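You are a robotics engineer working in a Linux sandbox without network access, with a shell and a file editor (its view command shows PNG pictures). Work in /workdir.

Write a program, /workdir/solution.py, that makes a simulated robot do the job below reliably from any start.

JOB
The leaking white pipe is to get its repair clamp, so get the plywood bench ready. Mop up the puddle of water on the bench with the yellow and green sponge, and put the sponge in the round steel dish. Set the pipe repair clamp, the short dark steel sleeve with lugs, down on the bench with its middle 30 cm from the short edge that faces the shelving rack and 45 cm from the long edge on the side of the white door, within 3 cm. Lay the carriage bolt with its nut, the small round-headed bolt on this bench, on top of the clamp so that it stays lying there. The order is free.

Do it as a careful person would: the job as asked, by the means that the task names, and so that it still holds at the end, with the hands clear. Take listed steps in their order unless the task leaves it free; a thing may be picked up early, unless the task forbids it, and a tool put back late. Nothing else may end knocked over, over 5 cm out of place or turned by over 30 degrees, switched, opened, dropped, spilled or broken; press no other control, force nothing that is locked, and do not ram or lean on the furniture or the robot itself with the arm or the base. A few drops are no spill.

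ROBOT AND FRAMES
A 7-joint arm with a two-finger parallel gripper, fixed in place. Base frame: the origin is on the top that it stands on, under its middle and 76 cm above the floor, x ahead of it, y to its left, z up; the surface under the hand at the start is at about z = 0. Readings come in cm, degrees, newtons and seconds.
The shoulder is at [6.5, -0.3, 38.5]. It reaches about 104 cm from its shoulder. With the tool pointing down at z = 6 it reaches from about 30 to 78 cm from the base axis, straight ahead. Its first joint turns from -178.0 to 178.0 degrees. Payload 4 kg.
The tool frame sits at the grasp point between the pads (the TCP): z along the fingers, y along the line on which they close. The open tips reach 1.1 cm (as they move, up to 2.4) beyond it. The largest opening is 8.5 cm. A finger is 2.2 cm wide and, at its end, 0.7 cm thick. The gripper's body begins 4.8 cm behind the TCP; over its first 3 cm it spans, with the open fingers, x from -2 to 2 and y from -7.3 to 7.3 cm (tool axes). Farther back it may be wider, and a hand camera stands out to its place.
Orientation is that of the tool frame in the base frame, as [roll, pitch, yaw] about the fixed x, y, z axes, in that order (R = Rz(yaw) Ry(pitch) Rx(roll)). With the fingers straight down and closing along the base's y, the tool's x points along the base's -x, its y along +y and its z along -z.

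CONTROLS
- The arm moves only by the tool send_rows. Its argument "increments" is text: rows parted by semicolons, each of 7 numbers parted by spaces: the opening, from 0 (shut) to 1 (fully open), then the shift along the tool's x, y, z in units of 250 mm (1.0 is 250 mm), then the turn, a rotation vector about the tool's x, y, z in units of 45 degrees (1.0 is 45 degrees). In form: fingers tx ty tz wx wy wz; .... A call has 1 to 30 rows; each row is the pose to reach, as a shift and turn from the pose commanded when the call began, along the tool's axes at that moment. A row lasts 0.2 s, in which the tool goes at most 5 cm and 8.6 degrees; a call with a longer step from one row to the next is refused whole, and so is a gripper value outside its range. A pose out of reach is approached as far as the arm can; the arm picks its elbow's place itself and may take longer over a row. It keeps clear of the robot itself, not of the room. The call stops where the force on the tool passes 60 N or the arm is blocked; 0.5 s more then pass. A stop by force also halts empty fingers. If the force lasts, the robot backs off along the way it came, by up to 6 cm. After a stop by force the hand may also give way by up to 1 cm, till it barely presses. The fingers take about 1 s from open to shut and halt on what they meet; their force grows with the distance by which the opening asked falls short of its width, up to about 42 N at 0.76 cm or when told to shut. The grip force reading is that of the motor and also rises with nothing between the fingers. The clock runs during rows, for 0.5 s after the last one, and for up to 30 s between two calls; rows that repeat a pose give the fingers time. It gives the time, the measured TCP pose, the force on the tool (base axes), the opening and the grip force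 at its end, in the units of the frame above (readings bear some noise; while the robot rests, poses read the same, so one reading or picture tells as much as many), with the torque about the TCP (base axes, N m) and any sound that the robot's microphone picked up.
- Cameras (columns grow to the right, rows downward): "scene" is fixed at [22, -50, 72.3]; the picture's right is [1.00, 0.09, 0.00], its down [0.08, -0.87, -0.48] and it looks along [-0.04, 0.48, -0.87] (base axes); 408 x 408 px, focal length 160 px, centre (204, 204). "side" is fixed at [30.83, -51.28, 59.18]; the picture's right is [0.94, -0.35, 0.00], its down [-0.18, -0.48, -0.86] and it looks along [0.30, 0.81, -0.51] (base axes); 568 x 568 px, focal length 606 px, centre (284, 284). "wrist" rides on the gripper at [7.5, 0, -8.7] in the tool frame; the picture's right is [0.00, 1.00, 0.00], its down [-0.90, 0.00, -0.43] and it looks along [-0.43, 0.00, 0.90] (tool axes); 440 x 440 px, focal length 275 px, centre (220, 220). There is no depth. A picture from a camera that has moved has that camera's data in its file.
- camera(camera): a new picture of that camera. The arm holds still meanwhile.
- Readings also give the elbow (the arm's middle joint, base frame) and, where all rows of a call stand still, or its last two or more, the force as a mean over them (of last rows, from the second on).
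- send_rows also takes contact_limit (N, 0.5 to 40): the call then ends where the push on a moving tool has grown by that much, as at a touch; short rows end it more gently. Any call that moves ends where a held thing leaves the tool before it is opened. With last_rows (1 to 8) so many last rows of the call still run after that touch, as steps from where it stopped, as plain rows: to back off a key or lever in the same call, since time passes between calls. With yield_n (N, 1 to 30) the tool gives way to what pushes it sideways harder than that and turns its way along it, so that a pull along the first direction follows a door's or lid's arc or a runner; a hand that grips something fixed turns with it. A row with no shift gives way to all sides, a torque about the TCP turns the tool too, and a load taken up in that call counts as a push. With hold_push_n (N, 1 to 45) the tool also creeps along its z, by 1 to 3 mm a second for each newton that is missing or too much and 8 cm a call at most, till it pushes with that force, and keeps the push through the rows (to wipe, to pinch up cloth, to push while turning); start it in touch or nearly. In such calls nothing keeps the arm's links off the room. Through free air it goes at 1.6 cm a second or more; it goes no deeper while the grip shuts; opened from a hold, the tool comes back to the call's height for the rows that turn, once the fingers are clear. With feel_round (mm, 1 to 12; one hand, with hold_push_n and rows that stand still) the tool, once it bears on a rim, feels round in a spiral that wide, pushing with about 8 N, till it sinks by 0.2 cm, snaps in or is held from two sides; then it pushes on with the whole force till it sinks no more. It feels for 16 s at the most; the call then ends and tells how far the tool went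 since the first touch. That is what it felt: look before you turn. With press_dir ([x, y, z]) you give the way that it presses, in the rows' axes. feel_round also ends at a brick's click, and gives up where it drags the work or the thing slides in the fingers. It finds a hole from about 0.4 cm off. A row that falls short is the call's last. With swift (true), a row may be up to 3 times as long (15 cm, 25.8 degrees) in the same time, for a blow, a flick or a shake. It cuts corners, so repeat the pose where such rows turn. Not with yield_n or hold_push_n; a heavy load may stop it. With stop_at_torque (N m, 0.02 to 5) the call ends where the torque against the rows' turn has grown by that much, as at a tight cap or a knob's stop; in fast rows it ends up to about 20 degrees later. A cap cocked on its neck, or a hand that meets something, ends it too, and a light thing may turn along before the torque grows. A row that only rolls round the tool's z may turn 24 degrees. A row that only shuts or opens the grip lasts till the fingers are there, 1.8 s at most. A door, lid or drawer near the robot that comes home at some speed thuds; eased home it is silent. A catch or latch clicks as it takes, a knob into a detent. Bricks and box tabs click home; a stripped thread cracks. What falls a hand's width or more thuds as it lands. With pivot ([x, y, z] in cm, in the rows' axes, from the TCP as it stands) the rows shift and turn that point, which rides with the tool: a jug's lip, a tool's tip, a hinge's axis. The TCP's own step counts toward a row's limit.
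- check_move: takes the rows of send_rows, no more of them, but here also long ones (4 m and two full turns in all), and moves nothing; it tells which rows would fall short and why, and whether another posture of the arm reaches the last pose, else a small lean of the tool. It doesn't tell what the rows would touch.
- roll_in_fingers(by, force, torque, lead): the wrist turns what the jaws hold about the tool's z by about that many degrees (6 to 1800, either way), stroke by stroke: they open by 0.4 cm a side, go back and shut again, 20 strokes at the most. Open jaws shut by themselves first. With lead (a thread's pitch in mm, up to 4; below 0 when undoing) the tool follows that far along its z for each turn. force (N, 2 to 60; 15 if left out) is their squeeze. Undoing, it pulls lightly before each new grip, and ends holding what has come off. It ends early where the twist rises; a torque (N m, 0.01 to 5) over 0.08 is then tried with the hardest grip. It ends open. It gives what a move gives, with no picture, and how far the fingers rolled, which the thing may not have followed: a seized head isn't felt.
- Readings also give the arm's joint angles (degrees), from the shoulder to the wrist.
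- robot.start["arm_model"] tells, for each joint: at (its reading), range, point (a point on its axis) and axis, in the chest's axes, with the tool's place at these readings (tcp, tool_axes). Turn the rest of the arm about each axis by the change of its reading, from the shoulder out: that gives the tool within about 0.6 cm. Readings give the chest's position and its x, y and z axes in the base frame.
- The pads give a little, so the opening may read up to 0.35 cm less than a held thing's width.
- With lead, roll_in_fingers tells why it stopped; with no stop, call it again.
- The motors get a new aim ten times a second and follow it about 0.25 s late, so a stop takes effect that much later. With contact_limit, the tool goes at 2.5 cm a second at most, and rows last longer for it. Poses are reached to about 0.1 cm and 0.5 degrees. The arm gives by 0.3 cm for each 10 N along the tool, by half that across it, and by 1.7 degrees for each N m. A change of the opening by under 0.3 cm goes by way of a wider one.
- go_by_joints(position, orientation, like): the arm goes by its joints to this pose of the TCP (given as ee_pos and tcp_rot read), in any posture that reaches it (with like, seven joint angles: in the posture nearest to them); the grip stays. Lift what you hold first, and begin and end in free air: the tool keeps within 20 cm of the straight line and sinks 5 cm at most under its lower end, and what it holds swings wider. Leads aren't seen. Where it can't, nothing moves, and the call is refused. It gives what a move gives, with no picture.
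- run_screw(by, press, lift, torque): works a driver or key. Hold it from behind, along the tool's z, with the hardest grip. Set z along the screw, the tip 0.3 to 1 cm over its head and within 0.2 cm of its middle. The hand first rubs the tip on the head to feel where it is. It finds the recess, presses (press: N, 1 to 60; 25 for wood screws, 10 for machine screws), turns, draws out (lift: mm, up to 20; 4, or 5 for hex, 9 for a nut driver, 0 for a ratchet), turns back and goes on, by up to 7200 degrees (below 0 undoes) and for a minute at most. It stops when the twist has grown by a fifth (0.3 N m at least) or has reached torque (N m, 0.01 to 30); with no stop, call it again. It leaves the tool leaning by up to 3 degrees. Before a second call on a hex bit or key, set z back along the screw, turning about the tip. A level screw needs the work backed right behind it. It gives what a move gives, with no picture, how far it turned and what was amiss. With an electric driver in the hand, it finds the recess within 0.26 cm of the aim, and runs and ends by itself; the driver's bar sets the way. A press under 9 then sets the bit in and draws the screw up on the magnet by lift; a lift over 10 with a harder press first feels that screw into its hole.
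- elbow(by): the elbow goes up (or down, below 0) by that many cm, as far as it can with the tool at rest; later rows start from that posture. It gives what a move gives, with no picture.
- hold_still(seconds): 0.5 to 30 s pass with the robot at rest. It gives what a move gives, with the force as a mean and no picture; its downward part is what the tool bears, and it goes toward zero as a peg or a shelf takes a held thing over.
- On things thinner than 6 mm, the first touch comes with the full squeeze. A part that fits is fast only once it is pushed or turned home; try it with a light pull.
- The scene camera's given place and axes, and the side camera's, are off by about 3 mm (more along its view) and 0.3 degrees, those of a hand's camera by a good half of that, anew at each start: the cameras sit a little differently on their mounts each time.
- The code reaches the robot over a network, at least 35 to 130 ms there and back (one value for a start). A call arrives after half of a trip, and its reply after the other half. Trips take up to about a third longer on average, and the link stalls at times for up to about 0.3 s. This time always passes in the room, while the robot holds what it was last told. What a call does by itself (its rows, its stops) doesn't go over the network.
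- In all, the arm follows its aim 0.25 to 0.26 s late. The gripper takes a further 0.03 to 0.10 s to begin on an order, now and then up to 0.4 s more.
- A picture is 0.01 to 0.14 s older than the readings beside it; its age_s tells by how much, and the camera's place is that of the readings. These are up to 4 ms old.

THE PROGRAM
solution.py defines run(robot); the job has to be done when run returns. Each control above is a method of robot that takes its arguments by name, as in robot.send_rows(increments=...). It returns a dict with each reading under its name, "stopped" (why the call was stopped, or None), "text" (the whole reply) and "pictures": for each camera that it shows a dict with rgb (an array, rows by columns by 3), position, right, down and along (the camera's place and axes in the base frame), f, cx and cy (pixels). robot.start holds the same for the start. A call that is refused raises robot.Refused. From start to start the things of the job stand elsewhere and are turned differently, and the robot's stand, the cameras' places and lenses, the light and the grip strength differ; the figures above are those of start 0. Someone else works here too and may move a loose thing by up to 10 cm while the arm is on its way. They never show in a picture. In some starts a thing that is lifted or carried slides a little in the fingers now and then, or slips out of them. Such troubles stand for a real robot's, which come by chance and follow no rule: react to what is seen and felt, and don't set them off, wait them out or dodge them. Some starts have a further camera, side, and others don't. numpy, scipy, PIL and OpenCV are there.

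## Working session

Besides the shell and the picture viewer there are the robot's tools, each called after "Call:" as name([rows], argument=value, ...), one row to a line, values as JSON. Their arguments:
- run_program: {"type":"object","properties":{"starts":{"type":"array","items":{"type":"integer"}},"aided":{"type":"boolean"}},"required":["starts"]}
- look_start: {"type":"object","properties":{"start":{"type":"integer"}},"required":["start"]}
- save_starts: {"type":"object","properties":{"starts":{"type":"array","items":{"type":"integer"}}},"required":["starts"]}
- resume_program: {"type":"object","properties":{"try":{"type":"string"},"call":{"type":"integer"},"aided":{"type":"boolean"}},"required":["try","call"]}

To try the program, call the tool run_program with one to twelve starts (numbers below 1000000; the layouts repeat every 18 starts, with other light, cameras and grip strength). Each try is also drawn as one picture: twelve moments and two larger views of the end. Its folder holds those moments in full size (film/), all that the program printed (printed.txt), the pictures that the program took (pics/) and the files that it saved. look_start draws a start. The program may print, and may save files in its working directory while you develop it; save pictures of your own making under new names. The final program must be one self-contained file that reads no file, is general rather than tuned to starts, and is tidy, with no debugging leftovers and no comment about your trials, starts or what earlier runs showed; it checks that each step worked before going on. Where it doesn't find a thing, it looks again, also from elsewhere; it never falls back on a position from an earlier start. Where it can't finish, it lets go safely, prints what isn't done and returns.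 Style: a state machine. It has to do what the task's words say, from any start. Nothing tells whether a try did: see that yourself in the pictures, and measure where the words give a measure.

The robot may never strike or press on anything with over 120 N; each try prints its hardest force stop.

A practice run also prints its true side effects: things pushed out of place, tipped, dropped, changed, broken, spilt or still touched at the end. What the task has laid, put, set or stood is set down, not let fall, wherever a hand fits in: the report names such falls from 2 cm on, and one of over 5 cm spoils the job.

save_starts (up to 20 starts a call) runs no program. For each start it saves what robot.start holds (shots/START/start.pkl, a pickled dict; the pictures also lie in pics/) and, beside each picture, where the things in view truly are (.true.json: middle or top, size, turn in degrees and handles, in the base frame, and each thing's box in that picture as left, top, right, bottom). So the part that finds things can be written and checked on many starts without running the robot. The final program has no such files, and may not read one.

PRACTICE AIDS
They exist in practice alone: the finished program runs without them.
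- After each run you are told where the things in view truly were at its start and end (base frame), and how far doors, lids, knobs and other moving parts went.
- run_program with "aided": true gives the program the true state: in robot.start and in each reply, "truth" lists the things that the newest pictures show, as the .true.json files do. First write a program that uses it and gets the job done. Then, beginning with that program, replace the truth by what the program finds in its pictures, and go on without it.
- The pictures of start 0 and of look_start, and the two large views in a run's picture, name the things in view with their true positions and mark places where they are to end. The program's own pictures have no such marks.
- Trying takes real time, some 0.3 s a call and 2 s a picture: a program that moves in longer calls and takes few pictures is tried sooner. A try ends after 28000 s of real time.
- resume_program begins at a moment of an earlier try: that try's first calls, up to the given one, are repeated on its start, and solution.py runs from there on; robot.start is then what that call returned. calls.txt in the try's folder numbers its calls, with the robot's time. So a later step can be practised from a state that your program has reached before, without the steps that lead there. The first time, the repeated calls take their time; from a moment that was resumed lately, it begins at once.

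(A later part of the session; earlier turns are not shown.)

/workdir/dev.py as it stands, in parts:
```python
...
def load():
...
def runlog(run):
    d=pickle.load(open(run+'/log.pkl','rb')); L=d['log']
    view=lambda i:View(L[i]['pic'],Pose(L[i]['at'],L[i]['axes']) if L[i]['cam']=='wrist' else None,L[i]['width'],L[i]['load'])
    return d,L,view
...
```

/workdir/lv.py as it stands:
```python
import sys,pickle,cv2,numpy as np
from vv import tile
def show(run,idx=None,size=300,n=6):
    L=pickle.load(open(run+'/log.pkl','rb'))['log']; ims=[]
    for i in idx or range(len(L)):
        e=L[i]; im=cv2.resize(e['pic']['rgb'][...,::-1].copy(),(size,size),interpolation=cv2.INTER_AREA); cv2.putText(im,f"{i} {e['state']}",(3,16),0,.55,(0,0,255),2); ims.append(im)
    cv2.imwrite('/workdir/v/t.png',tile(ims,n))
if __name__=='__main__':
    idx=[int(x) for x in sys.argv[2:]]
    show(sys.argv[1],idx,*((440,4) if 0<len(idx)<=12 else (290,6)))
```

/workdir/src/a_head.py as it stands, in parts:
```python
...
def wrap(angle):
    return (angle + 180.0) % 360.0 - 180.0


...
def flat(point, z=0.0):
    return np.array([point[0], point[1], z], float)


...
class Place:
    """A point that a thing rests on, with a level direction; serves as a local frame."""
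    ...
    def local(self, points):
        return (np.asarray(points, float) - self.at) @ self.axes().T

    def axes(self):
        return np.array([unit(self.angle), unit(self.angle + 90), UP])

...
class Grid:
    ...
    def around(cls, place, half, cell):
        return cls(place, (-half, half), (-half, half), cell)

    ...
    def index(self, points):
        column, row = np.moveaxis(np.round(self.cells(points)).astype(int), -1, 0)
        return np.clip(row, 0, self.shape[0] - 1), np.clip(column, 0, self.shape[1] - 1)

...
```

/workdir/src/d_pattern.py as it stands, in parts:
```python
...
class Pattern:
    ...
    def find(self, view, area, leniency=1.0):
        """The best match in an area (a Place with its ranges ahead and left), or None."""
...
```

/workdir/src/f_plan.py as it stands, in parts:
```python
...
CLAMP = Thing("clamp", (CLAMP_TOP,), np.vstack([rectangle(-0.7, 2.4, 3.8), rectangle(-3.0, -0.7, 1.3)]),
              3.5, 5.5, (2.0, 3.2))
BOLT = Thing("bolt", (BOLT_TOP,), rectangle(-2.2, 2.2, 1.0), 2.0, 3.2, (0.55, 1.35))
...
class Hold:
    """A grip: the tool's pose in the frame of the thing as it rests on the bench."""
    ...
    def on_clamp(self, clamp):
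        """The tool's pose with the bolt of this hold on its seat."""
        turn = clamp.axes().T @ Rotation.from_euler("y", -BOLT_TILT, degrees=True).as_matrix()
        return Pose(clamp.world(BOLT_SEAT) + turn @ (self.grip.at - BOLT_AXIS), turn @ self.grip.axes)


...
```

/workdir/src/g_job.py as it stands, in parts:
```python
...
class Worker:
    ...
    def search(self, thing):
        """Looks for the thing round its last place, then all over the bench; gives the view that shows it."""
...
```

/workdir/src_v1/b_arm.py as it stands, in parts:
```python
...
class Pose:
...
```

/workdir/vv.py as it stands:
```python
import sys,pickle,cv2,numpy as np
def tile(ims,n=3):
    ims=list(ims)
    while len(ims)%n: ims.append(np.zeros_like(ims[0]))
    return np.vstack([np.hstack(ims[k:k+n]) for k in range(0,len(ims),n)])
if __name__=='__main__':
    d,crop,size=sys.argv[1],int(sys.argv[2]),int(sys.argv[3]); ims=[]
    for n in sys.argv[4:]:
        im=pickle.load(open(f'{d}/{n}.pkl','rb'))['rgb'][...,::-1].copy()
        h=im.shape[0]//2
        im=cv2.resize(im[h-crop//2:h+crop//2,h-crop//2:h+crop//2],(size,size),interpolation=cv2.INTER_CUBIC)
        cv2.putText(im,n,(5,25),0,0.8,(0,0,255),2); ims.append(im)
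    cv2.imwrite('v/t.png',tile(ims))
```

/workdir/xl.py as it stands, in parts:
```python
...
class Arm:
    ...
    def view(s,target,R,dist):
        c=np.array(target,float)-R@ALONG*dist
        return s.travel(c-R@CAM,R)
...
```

View /workdir/v/t.png

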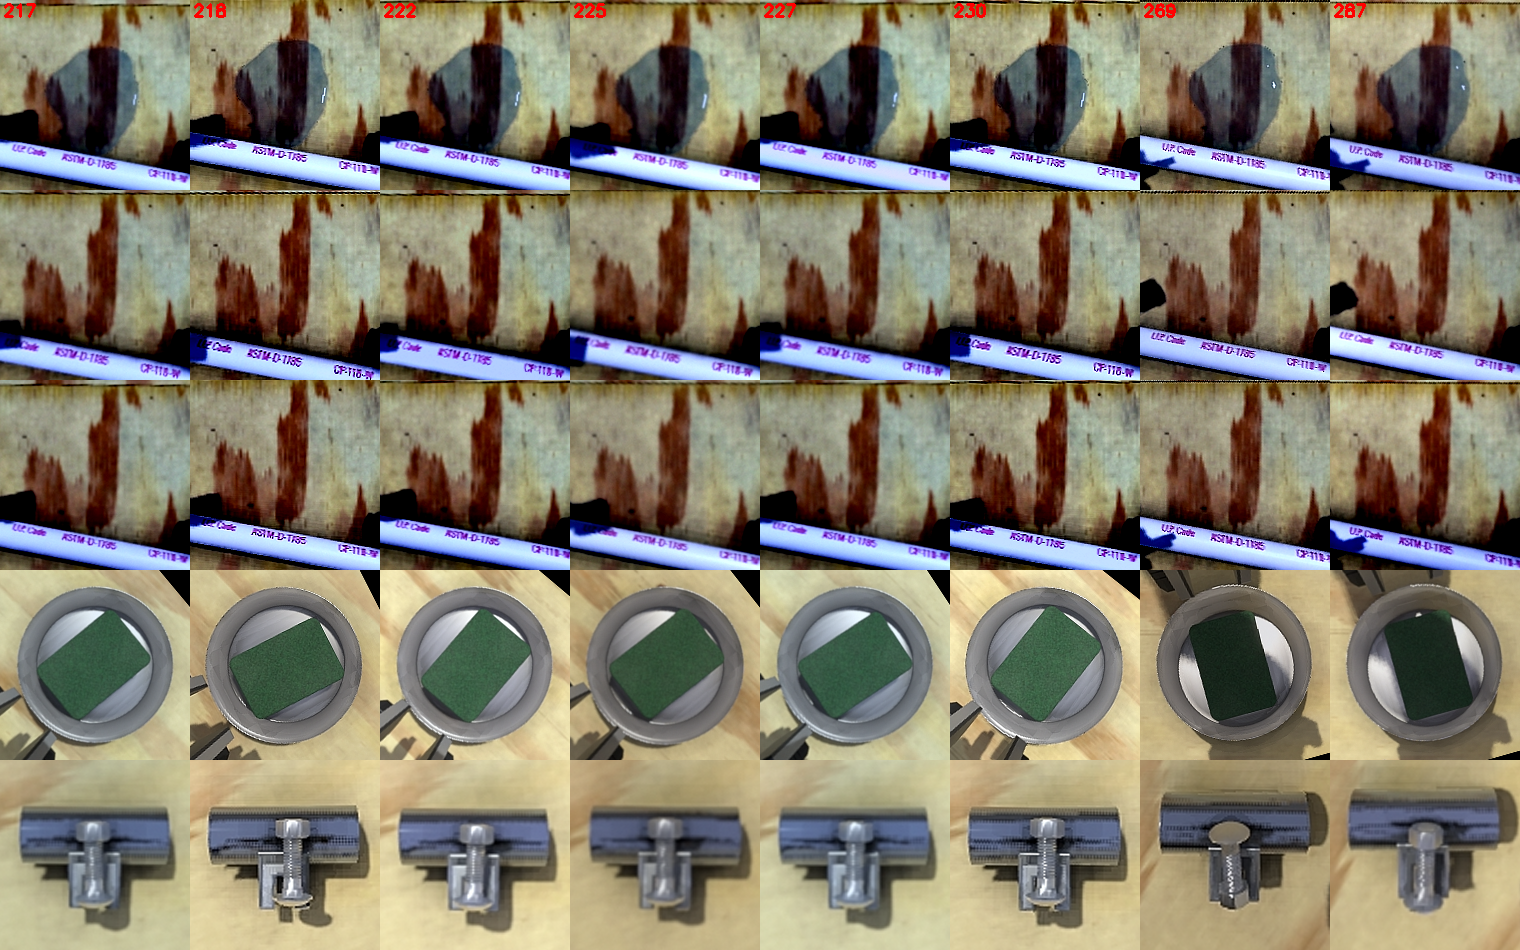

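```bash
cd /workdir && cat > d11.py <<'E'
from dev import *
import re
TR={269:(31.8,16.9,-56,31.2,16.7),287:(31.5,17.2,-56,30.8,16.6),217:(65.9,35.6,-59,65.4,35.3),218:(76.9,31.7,-66,76.7,31.1),222:(73.1,35.6,-62,72.6,35.2),225:(69.7,25.2,-69,69.3,25.0),227:(73.3,35.7,-62,72.8,35.4),230:(69.8,32.1,-62,69.5,31.8)}
for n,t in TR.items():
    r=f'runs/017_start{n}'; d,L,view=runlog(r); C=Place(flat(t),t[2]+90); ev=open(r+'/events.txt').read()
    i=[i for i,e in enumerate(L) if e['state']=='lay_bolt'][0]; est=L[i]['places']['clamp']
    j=[i for i,e in enumerate(L) if e['state']=='check_clamp'][0]; v=view(j)
    m=re.search(r"2.5} t=\S+ at=\[(\S+), (\S+)\] z=(\S+)",ev); tcp=np.array([float(x) for x in m.groups()])
    seat=Hold(BOLT,Pose(*L[i]['hold'])).on_clamp(Place(*est))
    print(n,'est',C.local(est[0])[:2].round(2),round(wrap(est[1]-C.angle)),'eye',C.local(v.eye).round(0),'tcp-seat',((tcp-seat.at)@C.axes().T).round(2),'bolt',C.local(flat(t[3:]))[:2].round(2),'grip',L[i]['hold'][0].round(2))
E
python d11.py; python lv.py runs/017_start218 $(python -c "
import pickle;L=pickle.load(open('runs/017_start218/log.pkl','rb'))['log'];print(*[i for i,e in enumerate(L) if e['state'] in('check_clamp','take_bolt','lay_bolt')][:4])"); cp v/t.png v/a.png;  python lv.py runs/017_start287 14 15 16 17; python -c "
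import cv2,numpy as np;cv2.imwrite('v/t.png',np.vstack([cv2.imread('v/a.png'),cv2.imread('v/t.png')]))"
```

```text
269 est [-0.47 -0.14] 0 eye [ 7. -0. 26.] tcp-seat [-0.12 -0.14 -0.03] bolt [-0.61  0.17] grip [0.6  0.   2.82]
287 est [-0.37  0.03] -1 eye [ 7.  0. 26.] tcp-seat [-0.07 -0.01  0.01] bolt [-0.92 -0.11] grip [-0.2   0.    2.82]
217 est [-0.17 -0.05] 0 eye [ 0.  0. 26.] tcp-seat [-0.02  0.11  0.05] bolt [-0.58  0.  ] grip [-0.4   0.    2.82]
218 est [-0.21 -0.42] 0 eye [-0. -0. 26.] tcp-seat [ 0.08 -0.04  0.05] bolt [-0.43 -0.47] grip [-0.4   0.    2.82]
222 est [-0.29 -0.12] 0 eye [-0. -0. 26.] tcp-seat [ 0.01 -0.08  0.03] bolt [-0.63 -0.12] grip [-0.4   0.    2.82]
225 est [0.06 0.06] -1 eye [ 0.  0. 26.] tcp-seat [ 0.01 -0.12 -0.03] bolt [-0.45 -0.04] grip [-0.4   0.    2.82]
227 est [0.02 0.01] -1 eye [ 0. -0. 26.] tcp-seat [ 0.06  0.04 -0.03] bolt [-0.58 -0.03] grip [-0.4   0.    2.82]
230 est [ 0.04 -0.06] 0 eye [-0. -0. 26.] tcp-seat [ 0.08 -0.01 -0.07] bolt [-0.41 -0.12] grip [-0.4   0.    2.82]
```

View /workdir/v/t.png

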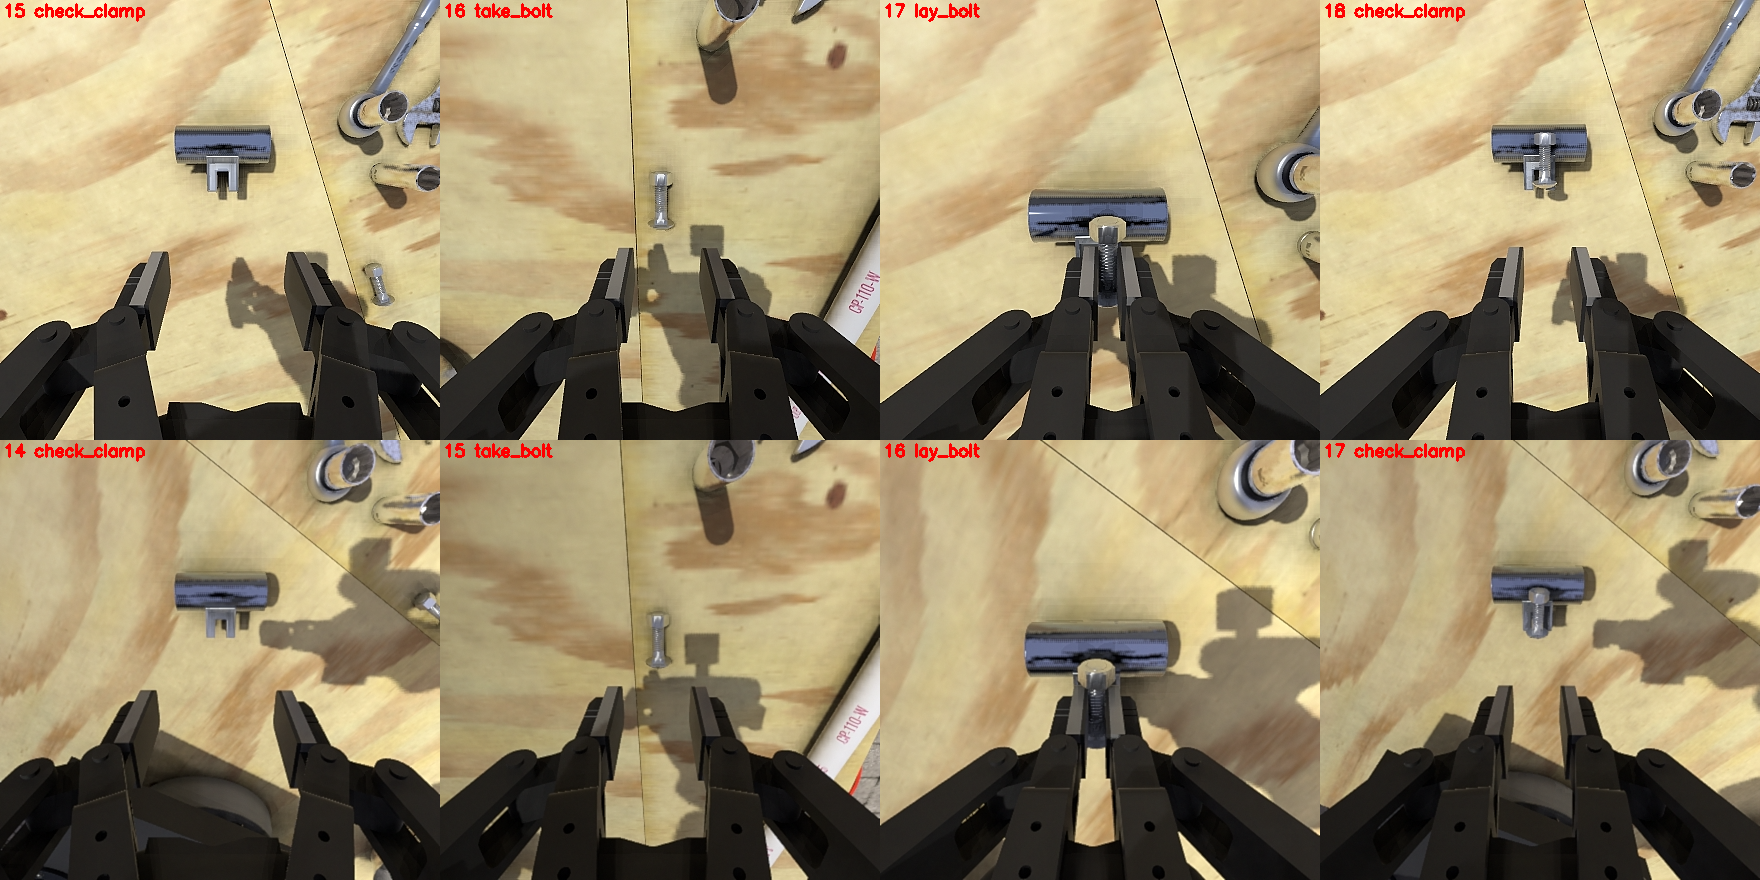

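```bash
cd /workdir && cat >> d11.py <<'E'
print('release pose vs truth')
for n,t in TR.items():
    r=f'runs/017_start{n}'; C=Place(flat(t),t[2]+90); ev=open(r+'/events.txt').read()
    m=re.findall(r"at=\[(\S+), (\S+)\]",ev[:ev.index('> check_clamp')])[-1]; print(n,C.local(flat([float(x) for x in m]))[:2].round(2),end=' ')
D=load(); o=[]
for n,(V,T,B) in D.items():
    c=Place(flat(T['pipe repair clamp']['centre']),T['pipe repair clamp']['yaw']+90)
    o.append([c.local(CLAMP.find(V[k],around(c.at,5)).at)[:2] for k in('c1','c0')])
o=np.array(o); print('\n',o.mean(0).round(2),o.std(0).round(2))
E
python d11.py | tail -5
```

```text
release pose vs truth
269 [-2.39  0.04] 287 [-2.39  0.04] 217 [-2.25 -0.05] 218 [-2.51  0.02] 222 [-2.51 -0.03] 225 [-2.15 -0.03] 227 [-2.37  0.01] 230 [-2.01  0.05] 
 [[ 0.02 -0.01]
 [ 0.06 -0.02]] [[0.13 0.11]
 [0.12 0.14]]
```

```bash
cd /workdir && cat mk.sh && cat ed.py && wc -l src/* && cat src/a_head.py src/b_arm.py src/c_view.py
```

```text
#!/bin/sh
cd /workdir; cat src/*.py > solution.py; [ -n "$1" ] && cat "$1.py" >> solution.py; python -c "import solution"; wc -l solution.py
def sub(f,a,b,n=1):
    f='/workdir/src/'+[x for x in __import__('os').listdir('/workdir/src') if x.startswith(f+'_')][0]
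    s=open(f).read(); assert s.count(a)>=1,(f,a); open(f,'w').write(s.replace(a,b) if n==0 else s.replace(a,b,n))
  117 src/a_head.py
  186 src/b_arm.py
   66 src/c_view.py
  131 src/d_pattern.py
   80 src/e_bench.py
  223 src/f_plan.py
  411 src/g_job.py
 1214 total
"""Gets the plywood bench ready for the pipe repair.

The robot mops up the puddle, puts the sponge in the dish, sets the clamp down at
its measured place and lays the carriage bolt on top of it. The job is a state
machine (class Job): each state looks, acts, checks and names the next state.

Lengths are in cm and angles in degrees, in the robot's base frame; the bench top
is the plane z = 0.
"""
from collections import Counter
from dataclasses import dataclass, replace
from itertools import product

import cv2
import numpy as np
from scipy import ndimage, sparse
from scipy.sparse.csgraph import dijkstra
from scipy.spatial.transform import Rotation

UP = np.array([0.0, 0.0, 1.0])


class Trouble(Exception):
    """A step did not work out; the state machine decides how to go on."""


class OutOfReach(Trouble):
    """No pose of the arm serves."""


# ------------------------------------------------------------------ geometry

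def wrap(angle):
    return (angle + 180.0) % 360.0 - 180.0


def unit(angle):
    """The level unit vector that points at this angle."""
    return np.array([np.cos(np.radians(angle)), np.sin(np.radians(angle)), 0.0])


def bearing(vector):
    return float(np.degrees(np.arctan2(vector[1], vector[0])))


def flat(point, z=0.0):
    return np.array([point[0], point[1], z], float)


def apart(a, b):
    """Level distance between two points."""
    return float(np.hypot(a[0] - b[0], a[1] - b[1]))


@dataclass(frozen=True)
class Place:
    """A point that a thing rests on, with a level direction; serves as a local frame."""
    at: np.ndarray
    angle: float = 0.0
    score: float = 0.0

    def point(self, ahead, left=0.0, z=0.0):
        return self.world((ahead, left, z))

    def world(self, points):
        return self.at + np.asarray(points, float) @ self.axes()

    def local(self, points):
        return (np.asarray(points, float) - self.at) @ self.axes().T

    def axes(self):
        return np.array([unit(self.angle), unit(self.angle + 90), UP])

    def turned(self, angle):
        return replace(self, angle=wrap(self.angle + angle))


class Grid:
    """Square cells over a rectangle of a Place: columns run ahead, rows to the left."""

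    def __init__(self, place, ahead, left, cell):
        self.place, self.cell = place, cell
        self.corner = np.array([ahead[0], left[0]], float)
        self.ahead, self.left = np.meshgrid(np.arange(ahead[0], ahead[1] + cell / 2, cell),
                                            np.arange(left[0], left[1] + cell / 2, cell))
        self.shape = self.ahead.shape
        self.points = place.world(np.dstack([self.ahead, self.left, np.zeros(self.shape)]))

    @classmethod
    def around(cls, place, half, cell):
        return cls(place, (-half, half), (-half, half), cell)

    def point(self, column, row):
        return self.place.point(*(self.corner + self.cell * np.array([column, row])))

    def cells(self, points):
        """Column and row (not rounded) of these points."""
        return (self.place.local(points)[..., :2] - self.corner) / self.cell

    def index(self, points):
        column, row = np.moveaxis(np.round(self.cells(points)).astype(int), -1, 0)
        return np.clip(row, 0, self.shape[0] - 1), np.clip(column, 0, self.shape[1] - 1)

    def disc(self, radius):
        size = 2 * max(1, round(radius / self.cell)) + 1
        return cv2.getStructuringElement(cv2.MORPH_ELLIPSE, (size, size))

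    def grow(self, layer, radius):
        grown = cv2.dilate(layer.astype(np.float32), self.disc(radius))
        return grown.astype(layer.dtype)

    def shrink(self, mask, radius):
        return ~self.grow(~mask, radius)

    def distance(self, point):
        return np.hypot(self.points[..., 0] - point[0], self.points[..., 1] - point[1])


# ----------------------------------------------------------------------- arm

SHOULDER = np.array([6.0, 0.0, 38.5])
HAND_LENGTH = 30.95                     # wrist centre to TCP
WRIST_RANGE = (25.5, 72.5)              # usable distance from shoulder to wrist centre
FULL_OPENING = 8.5
CAMERA_MOUNT = np.array([7.5, 0.0, -8.7])
CAMERA_LEAN = 25.5                      # the hand camera looks back at the fingers by this much
FINGERS_DOWN = np.diag([1.0, -1.0, -1.0])


def azimuth(point):
    return bearing(point - SHOULDER)


def tool_axes(heading, pitch=0.0, roll=0.0):
    """Fingers down, camera toward the heading; pitch leans the fingertips that way."""
    return Rotation.from_euler("ZYX", [heading, -pitch, roll], degrees=True).as_matrix() @ FINGERS_DOWN


def tip_reach(opening):
    """How far the fingertips stand out beyond the TCP at this opening."""
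    return np.sqrt(5.71 ** 2 - (opening / 2 - 0.54) ** 2) - 3.24


def tip_depth(axes, openings):
    """How far the lowest fingertip corner gets below the TCP over these openings."""
    slope = np.abs(axes[2])
    return max(1.1 * slope[0] + (w / 2 + 0.7) * slope[1] + tip_reach(w) * slope[2] for w in openings)


@dataclass(frozen=True)
class Pose:
    at: np.ndarray
    axes: np.ndarray

    @property
    def heading(self):
        return bearing(self.axes[:, 0])

    def shifted(self, shift):
        return Pose(self.at + shift, self.axes)

    def backed(self, distance):
        return self.shifted(-distance * self.axes[:, 2])

    def world(self, points):
        return self.at + np.asarray(points, float) @ self.axes.T

    def turn_to(self, other):
        return Rotation.from_matrix(self.axes.T @ other.axes).as_rotvec(degrees=True)

    def stretch(self):
        return float(np.linalg.norm(self.at - HAND_LENGTH * self.axes[:, 2] - SHOULDER))

    def in_reach(self):
        return WRIST_RANGE[0] <= self.stretch() <= WRIST_RANGE[1]

    def leaned_into_reach(self):
        """This pose, leaned outward or inward as little as the arm needs."""
        sign = 1 if self.stretch() > WRIST_RANGE[1] else -1
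        for lean in np.arange(0, 45, 0.25):
            turn = Rotation.from_rotvec(sign * lean * unit(azimuth(self.at) - 90), degrees=True)
            pose = Pose(self.at, turn.as_matrix() @ self.axes)
            if pose.in_reach():
                return pose
        return self


class Arm:
    """Moves the tool through poses in the base frame and keeps the last readings."""

    def __init__(self, robot):
        self.robot = robot
        self.note(robot.start)
        self.opening = min(self.width, FULL_OPENING)

    def note(self, reply):
        self.reply = reply
        axes = Rotation.from_euler("xyz", reply["tcp_rot"], degrees=True).as_matrix()
        self.pose = Pose(np.array(reply["ee_pos"], float), axes)
        self.width = reply["grip_width"]
        return reply

    def picture(self, camera):
        return self.robot.camera(camera=camera)["pictures"][camera]

    def wait(self, seconds):
        self.note(self.robot.hold_still(seconds=seconds))

    def send(self, poses, **options):
        """Runs one row for each pose; tells why the arm stopped, or None."""
        for first in range(0, len(poses), 30):
            rows = [[self.opening / FULL_OPENING, *(self.pose.axes.T @ (pose.at - self.pose.at) / 25),
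                     *(self.pose.turn_to(pose) / 45)] for pose in poses[first:first + 30]]
            text = "; ".join(" ".join(f"{value:.5f}" for value in row) for row in rows)
            stopped = self.note(self.robot.send_rows(increments=text, **options))["stopped"]
            if stopped:
                return stopped
        return None

    def rows_through(self, poses, step):
        """Even steps of at most `step` cm and 7.5 degrees along straight lines through the poses."""
        knots = [self.pose, *poses]
        spans = [max(np.linalg.norm(b.at - a.at) / step, np.linalg.norm(a.turn_to(b)) / 7.5, 1e-6)
                 for a, b in zip(knots, knots[1:])]
        marks = np.concatenate([[0], np.cumsum(spans)])
        rows = []
        for mark in np.linspace(0, marks[-1], int(np.ceil(marks[-1])) + 1)[1:]:
            k = min(np.searchsorted(marks, mark) - 1, len(spans) - 1)
            a, b, share = knots[k], knots[k + 1], (mark - marks[k]) / spans[k]
            turn = Rotation.from_rotvec(share * a.turn_to(b), degrees=True).as_matrix()
            rows.append(Pose(a.at + share * (b.at - a.at), a.axes @ turn))
        return rows

    def move(self, *poses, step=4.0, **options):
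        """A free move; raises Trouble if it is stopped or falls short."""
        stopped = self.send(self.rows_through(poses, step), **options)
        if stopped:
            raise Trouble(f"the arm was stopped: {stopped}")
        if np.linalg.norm(self.pose.at - poses[-1].at) > 2.0:
            raise Trouble("the arm fell short of its aim")

    def settle(self, pose):
        """Takes out what a longer move has left over."""
        if np.linalg.norm(self.pose.at - pose.at) > 0.1 or np.linalg.norm(self.pose.turn_to(pose)) > 0.7:
            self.move(pose)

    def feel(self, pose, force, step=0.3):
        """Moves gently toward the pose; tells whether a touch ended the move."""
        return self.send(self.rows_through([pose], step), contact_limit=force) is not None

    def grip(self, opening):
        self.opening = float(np.clip(opening, 0.0, FULL_OPENING))
        self.send([self.pose] * 2)

    def rise_to(self, z):
        if self.pose.at[2] < z - 0.2:
            self.move(Pose(flat(self.pose.at, z), self.pose.axes).leaned_into_reach())

    def along(self, points, goal):
        """Poses at the points that turn the hand to the goal's axes, the way the wrist allows."""
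        def attitude(pose):
            turn = Rotation.from_euler("z", -azimuth(pose.at), degrees=True).as_matrix()
            return Rotation.from_matrix(turn @ pose.axes @ FINGERS_DOWN).as_euler("ZYX", degrees=True)

        first, last = attitude(self.pose), attitude(goal)
        joints = self.reply["joint angles"]
        twist = joints[6] + joints[4] * np.cos(np.radians(joints[5]))
        first[0] = twist + wrap(first[0] - twist)
        poses = []
        for point, share in zip(points, np.linspace(0, 1, len(points) + 1)[1:]):
            swing, nod, roll = first + share * (last - first)
            poses.append(Pose(point, tool_axes(azimuth(point) + swing, -nod, roll)).leaned_into_reach())
        return poses

    def travel(self, goal, floor):
        """Goes round the robot's own base to the goal, with the TCP above `floor` on the way."""
        self.rise_to(floor)
        ends = [np.array([azimuth(p), apart(p, SHOULDER), max(p[2], floor)]) for p in (self.pose.at, goal.at)]
        points = [flat(SHOULDER, z) + radius * unit(angle) for angle, radius, z in np.linspace(*ends, 41)[1:]]
        self.move(*self.along(points, goal), goal)


def camera_pose(target, height, swing=0.0, slant=0.0):
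    """A hand pose that shows the target from `height` above the bench, clear of the fingers.

    The camera stands `slant` degrees off the vertical, on the side of its heading, which is
    `swing` degrees off the radial; both give way to what the arm can reach.
    """
    best = None
    for swung, extra in product((swing, swing / 2, 0.0), range(-50, 51, 5)):
        heading = azimuth(target) + swung
        axes = tool_axes(heading, CAMERA_LEAN - 13 - slant - extra)
        eye = flat(target, height) + height * np.tan(np.radians(slant + extra)) * unit(heading)
        pose = Pose(eye - axes @ CAMERA_MOUNT, axes)
        wrist = pose.at - HAND_LENGTH * axes[:, 2]
        cost = abs(extra) + 0.3 * abs(swung - swing)
        if 30 < pose.stretch() < 71 and apart(wrist, SHOULDER) > 27 and abs(azimuth(wrist)) < 135:
            if best is None or cost < best[0]:
                best = cost, pose
    if best is None:
        raise OutOfReach("no pose of the arm shows that spot")
    return best[1]



# -------------------------------------------------------------------- vision

def ramp(values, low, high):
    return np.clip((values - low) / (high - low), 0.0, 1.0).astype(np.float32)


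class View:
    """One picture with its camera, and layers that rate each pixel from 0 to 1.

    All colours are taken relative to the plywood in the same picture, and mostly as a
    tone that neither shadows nor the wood's grain change.
    """

    def __init__(self, picture, hand=None, width=FULL_OPENING, load=None):
        self.rgb = np.asarray(picture["rgb"], np.float32)
        self.eye = np.array(picture["position"], float)
        self.axes = np.array([picture["right"], picture["down"], picture["along"]], float)
        self.focal = picture["f"]
        self.centre = np.array([picture["cx"], picture["cy"]]) - 0.5
        self.clear = self.clear_of_hand(hand, width, load)

        rgb = cv2.GaussianBlur(self.rgb, (0, 0), 0.7)
        yellowness = rgb @ np.float32([0.5, 0.5, -1.0])
        plywood = self.clear & (yellowness >= 0.6 * np.percentile(yellowness[self.clear], 95))
        logs = np.log(rgb + 4) - np.median(np.log(rgb[plywood] + 4), axis=0)
        tone = logs @ np.float32([0.5, -1.5, 1.0])
        tone -= np.median(tone[plywood])
        red = logs[..., 0]
        grey, vivid = ramp(tone, 0.05, 0.16), ramp(-tone, 0.1, 0.25)
        dark = grey * ramp(-red, 0.2, 0.45)
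        water = cv2.GaussianBlur(logs @ np.float32([-5.9, -3.2, 5.1]), (0, 0), 1.0)
        lit = cv2.erode(np.float32((water < 1.7) & (red > -0.5) & (np.abs(tone) < 0.13)), np.ones((5, 5)))
        self.layers = {"shade": red, "grey": grey, "dark": dark, "vivid": vivid,
                       "pale": grey * ramp(red, -1.1, -0.8),
                       "green": vivid * ramp(logs[..., 1] - red, 0.2, 0.45),
                       "wood": (1 - grey) * (1 - vivid) * ramp(red, -0.75, -0.45),
                       "lit": lit, "wet": lit * ramp(water, 0.35, 0.85)}

    def clear_of_hand(self, hand, width, load):
        """The pixels that the gripper and its load (corners in the tool frame) leave free."""
        clear = np.ones(self.rgb.shape[:2], np.uint8)
        if hand is not None:
            tips = [[1.1, side * width / 2, tip_reach(width)] for side in (-1, 1)]
            (left, row), (right, _) = self.pixels(hand.world(tips)).astype(int)
            clear[row - 12:] = 0
            clear[:int(0.88 * len(clear)), left + 12:max(right - 12, 0)] = 1
        if load is not None:
            hull = cv2.convexHull(self.pixels(hand.world(load)).astype(np.int32))
            cv2.polylines(cv2.fillConvexPoly(clear, hull, 0), [hull], True, 0, 24)
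        return clear > 0

    def pixels(self, points):
        seen = (points - self.eye) @ self.axes.T
        depth = np.maximum(seen[..., 2:], 1e-3)
        return np.clip(self.centre + self.focal * seen[..., :2] / depth, -1e4, 1e4).astype(np.float32)

    def sample(self, layer, points, hidden=0.0):
        """What a layer holds where these points (a table of them) show."""
        layer = np.where(self.clear, self.layers[layer] if isinstance(layer, str) else layer, hidden)
        return cv2.remap(layer.astype(np.float32), self.pixels(points), None, cv2.INTER_LINEAR,
                         borderMode=cv2.BORDER_CONSTANT, borderValue=hidden)

    def sees(self, points):
        return self.sample(self.clear, points) > 0.99
```

```bash
cd /workdir && cat src/d_pattern.py src/e_bench.py
```

```text
def patch(step, *boxes):
    """Points that fill boxes given as (ahead from, to, left from, to)."""
    def spread(low, high):
        count = max(1, round((high - low) / step))
        return low + (np.arange(count) + 0.5) * (high - low) / count
    return np.array([(a, b) for box in boxes for a in spread(*box[:2]) for b in spread(*box[2:])])


def flanks(step, *box):
    """A box and its mirror image on the right."""
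    return patch(step, box, (box[0], box[1], -box[3], -box[2]))


def ring(*radii):
    return np.array([radius * unit(15 * (k + i / len(radii)))[:2]
                     for i, radius in enumerate(radii) for k in range(24)])


def laid_out(points, spots, angles):
    """A table of the local points (columns) at each of the spots and angles (rows)."""
    cos, sin = np.cos(np.radians(angles))[:, None], np.sin(np.radians(angles))[:, None]
    a, b = points.T
    return spots[:, None] + np.stack([cos * a - sin * b, sin * a + cos * b, 0 * cos * a], axis=-1)


def climb(rate, place, step, turn):
    """The best rated place near this one, found in ever finer steps."""
    offsets = np.array(list(product((0, -1, 1, -2, 2), repeat=3)), float)
    for scale in (1, 0.6, 0.35, 0.2, 0.1):
        spots = place.world(offsets * [1, 1, 0] * scale * step)
        angles = place.angle + offsets[:, 2] * scale * turn
        scores = rate(spots, angles)
        best = np.argmax(scores)
        place = Place(spots[best], wrap(angles[best]), scores[best])
    return place


@dataclass(frozen=True)
class Pattern:
    """What a thing looks like from above: zones that a layer must fill (1) or leave empty (0).

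    A zone lists the heights between which the thing's outline runs there, so that it
    follows the outline in slanted views too. The first zone lies on the thing itself.
    """
    zones: tuple                        # (layer, 1 or 0, heights, points)
    step: float                         # spacing of the places tried
    angles: np.ndarray                  # the directions tried
    good: float                         # the least score that counts as found

    def rate(self, view, spots, angles, every=1):
        """Scores from 0 to 1 for rows of spots (x, y, 0) and their angles."""
        scores = np.ones(len(spots))
        for layer, wanted, heights, points in self.zones:
            points = laid_out(points[::every], spots, angles)
            seen = np.array([view.sample(layer, points + z * UP, hidden=0.5) for z in heights])
            misfit = 1 - seen.mean(axis=0) if wanted else seen.min(axis=0)
            scores *= 1 - 0.9 * misfit.mean(axis=1)
        return scores

    def refine(self, view, place):
        turn = self.angles[1] / 3 if len(self.angles) > 1 else 0.0
        return climb(lambda spots, angles: self.rate(view, spots, angles), place, self.step / 2, turn)

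    def find(self, view, area, leniency=1.0):
        """The best match in an area (a Place with its ranges ahead and left), or None."""
        grid = Grid(*area, self.step)
        layer, _, heights, points = self.zones[0]
        marked = view.sample(layer, grid.points + heights[-1] * UP) > 0.3
        spots = grid.points[grid.grow(marked, np.hypot(*points.T).min())][:30000]
        if len(spots) == 0:
            return None
        scores = np.array([self.rate(view, spots, np.full(len(spots), angle), 3) for angle in self.angles])
        places = []
        for _ in range(4):
            turn, spot = np.unravel_index(np.argmax(scores), scores.shape)
            places.append(self.refine(view, Place(spots[spot], self.angles[turn])))
            same = np.linalg.norm(spots - spots[spot], axis=1) < 5 * self.step
            scores[np.ix_(np.abs(wrap(self.angles - self.angles[turn])) < 35, same)] = 0
        best = max(places, key=lambda place: place.score)
        return best if best.score >= leniency * self.good else None


def sponge_pattern(layer, heights):
    return Pattern(((layer, 1, heights, patch(0.45, (-4.5, 4.5, -3, 3))),
                    (layer, 0, heights, flanks(0.45, -4.5, 4.5, 3, 4)),
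                    (layer, 0, heights, patch(0.45, (4.5, 5.5, -3, 3), (-5.5, -4.5, -3, 3)))),
                   1.0, np.arange(0, 180, 15), 0.6)


# Ahead is along the sponge, the bolt and the pipe, and from the clamp's lugs to its sleeve.
SPONGE_TOP = sponge_pattern("green", (2.6, 3.2))
SPONGE_BODY = sponge_pattern("vivid", (0.2, 3.2))
DISH_RIM = Pattern((("grey", 1, (4.2,), ring(5.8, 6.2, 6.6, 6.9, 7.2)),
                    ("grey", 0, (4.2,), ring(7.5, 7.8, 8.1, 8.5, 8.9))),
                   1.0, np.zeros(1), 0.6)
CLAMP_TOP = Pattern((("dark", 1, (1.75,), patch(0.45, (-0.7, 2.45, -3.8, 3.8))),
                     ("grey", 1, (0.5, 2.85), flanks(0.25, -2.9, -1.0, 0.5, 1.3)),
                     ("grey", 0, (0.3, 2.85), flanks(0.35, -2.9, -1.5, 1.3, 3.0)),
                     ("grey", 0, (0.3, 2.85), patch(0.25, (-3.9, -2.9, -1.3, 1.3))),
                     ("dark", 0, (0.5, 3.0), flanks(0.35, -0.7, 2.45, 3.8, 4.8)),
                     ("dark", 0, (1.2, 2.3), np.vstack([patch(0.35, (2.45, 3.15, -3.8, 3.8)),
                                                        flanks(0.35, -1.4, -0.7, 1.8, 3.8)]))),
                    0.7, np.arange(0, 360, 15), 0.45)
BOLT_TOP = Pattern((("grey", 1, (1.3,), patch(0.25, (-2.0, 2.0, -0.4, 0.4))),
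                    ("grey", 0, (1.3,), patch(0.3, (-2.0, 2.0, 0.5, 1.4))),
                    ("grey", 0, (1.3,), patch(0.3, (-2.0, 2.0, -1.4, -0.5))),
                    ("grey", 0, (1.3,), patch(0.25, (2.0, 3.2, -0.4, 0.4))),
                    ("grey", 0, (1.3,), patch(0.25, (-3.2, -2.0, -0.4, 0.4)))),
                   0.4, np.arange(0, 180, 15), 0.6)
PIPE_RADIUS = 1.35
PIPE_TOP = Pattern((("pale", 1, (1.6,), patch(0.65, (-10, 10, -1.3, 1.3))),
                    ("pale", 0, (1.6,), patch(0.35, (-10, 10, 1.35, 2.05))),
                    ("pale", 0, (1.6,), patch(0.35, (-10, 10, -2.05, -1.35)))),
                   1.0, np.arange(0, 180, 6), 0.55)


def sleeve_shows(view, clamp):
    """Whether the sleeve is still at this place, as far as the hand leaves it in sight."""
    grid = Grid(clamp, (0.3, 1.5), (-3.2, 3.2), 0.2)
    return view.sample("grey", grid.points + 3.2 * UP, hidden=1.0).mean() > 0.85


def mark_on_sleeve(view, clamp):
    """How much brighter than the dark sleeve the brightest strip across its middle is."""
    grid = Grid(clamp, (0.6, 1.8), (-3.2, 3.2), 0.1)
    shade = view.sample("shade", grid.points + 3.8 * UP)
    aside = np.abs(grid.left[:, 0])
    brighter = np.clip(shade - np.percentile(shade[aside > 1.2], 70, axis=0), 0, None).mean(axis=1)
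    return ndimage.uniform_filter1d(brighter, 9)[aside < 1.5].max()


# --------------------------------------------------------------------- bench

HALF_LENGTH, HALF_WIDTH = 76.0, 38.0    # the bench's frame: ahead to the rack, left to the door


def whole(bench):
    return bench, (1 - HALF_LENGTH, HALF_LENGTH - 1), (1 - HALF_WIDTH, HALF_WIDTH - 1)


def around(point, half, z=0.0):
    return Place(flat(point, z)), (-half, half), (-half, half)


def fit_bench(view):
    """The bench's frame from an overview; the hose lies at the corner away from rack and door."""
    fits = []
    for angle in range(0, 180, 2):
        grid = Grid.around(Place(np.zeros(3), angle), 150, 2.0)
        plywood = view.sample("wood", grid.points, hidden=0.2) - 0.2
        filled = cv2.blur(plywood, (int(HALF_LENGTH) + 1, int(HALF_WIDTH) + 1), borderType=cv2.BORDER_CONSTANT)
        _, score, _, cell = cv2.minMaxLoc(filled)
        fits.append(Place(grid.point(*cell), angle, score))
    bench = max(fits, key=lambda fit: fit.score)
    if bench.score < 0.25:
        return None
    bench = fit_edges(bench, [view])
    grid = Grid(*whole(bench), 0.5)
    vivid = view.sample("vivid", grid.points) > 0.4
    hose = vivid & ~grid.grow(grid.shrink(vivid, 2.5), 5.0)
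    return bench if (grid.ahead + grid.left)[hose].sum() <= 0 else bench.turned(180)


def fit_edges(bench, views):
    """Sets the bench's outline on the plywood's edges in these views."""
    def rim(inset):
        length, width = np.arange(3 - HALF_LENGTH, HALF_LENGTH - 2, 3), np.arange(3 - HALF_WIDTH, HALF_WIDTH - 2, 3)
        return np.array([point for depth in (0.3, 0.9, 1.5, 2.1) for side in (-1, 1) for point in
                         [*((a, side * (HALF_WIDTH - inset * depth)) for a in length),
                          *((side * (HALF_LENGTH - inset * depth), b) for b in width)]])

    def rate(spots, angles):
        inner, outer = laid_out(rim(1), spots, angles), laid_out(rim(-1), spots, angles)
        return sum(np.maximum(view.sample("wood", inner, 0.0) - view.sample("wood", outer, 1.0), 0).mean(axis=1)
                   for view in views)

    return climb(rate, bench, 1.2, 0.8)


class HeightMap:
    """How high things may stand on the bench: all space through which no bare plywood was seen."""
    LEVELS = np.arange(0.5, 8.0)

    def __init__(self, bench):
        self.grid = Grid(*whole(bench), 0.5)
        self.unseen = np.ones((len(self.LEVELS), *self.grid.shape), bool)
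        self.doubts = np.full(self.unseen.shape, 2)

    def add(self, view):
        """Plywood behind a cell clears it; it fills again if three later views show something there."""
        grid, foreign = self.grid, np.maximum(view.layers["grey"], view.layers["vivid"])
        for unseen, doubts, z in zip(self.unseen, self.doubts, self.LEVELS):
            points = grid.points + z * UP
            seen = grid.shrink(view.sees(points), 1.0)
            unseen &= ~seen
            behind = grid.place.local(view.eye + (points - view.eye) * view.eye[2] / (view.eye[2] - z))
            seen &= (np.abs(behind[..., :2]) < [HALF_LENGTH - 2.5, HALF_WIDTH - 2.5]).all(axis=-1)
            filled = grid.grow(view.sample(foreign, points) > 0.5, 0.5)
            doubts[seen] = np.where(filled, doubts + 1, 0)[seen]

    def heights(self):
        return ((self.unseen | (self.doubts >= 3)) * (self.LEVELS[:, None, None] + 0.5)).max(axis=0)


def water_map(views, grid):
    """Which cells are wet, and which cells any view shows in full light."""
    lit = sum(view.sample("lit", grid.points) for view in views)
    wet = sum(view.sample("wet", grid.points) for view in views) > 0.5 * np.maximum(lit, 0.5)
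    return wet, lit > 0.5
```

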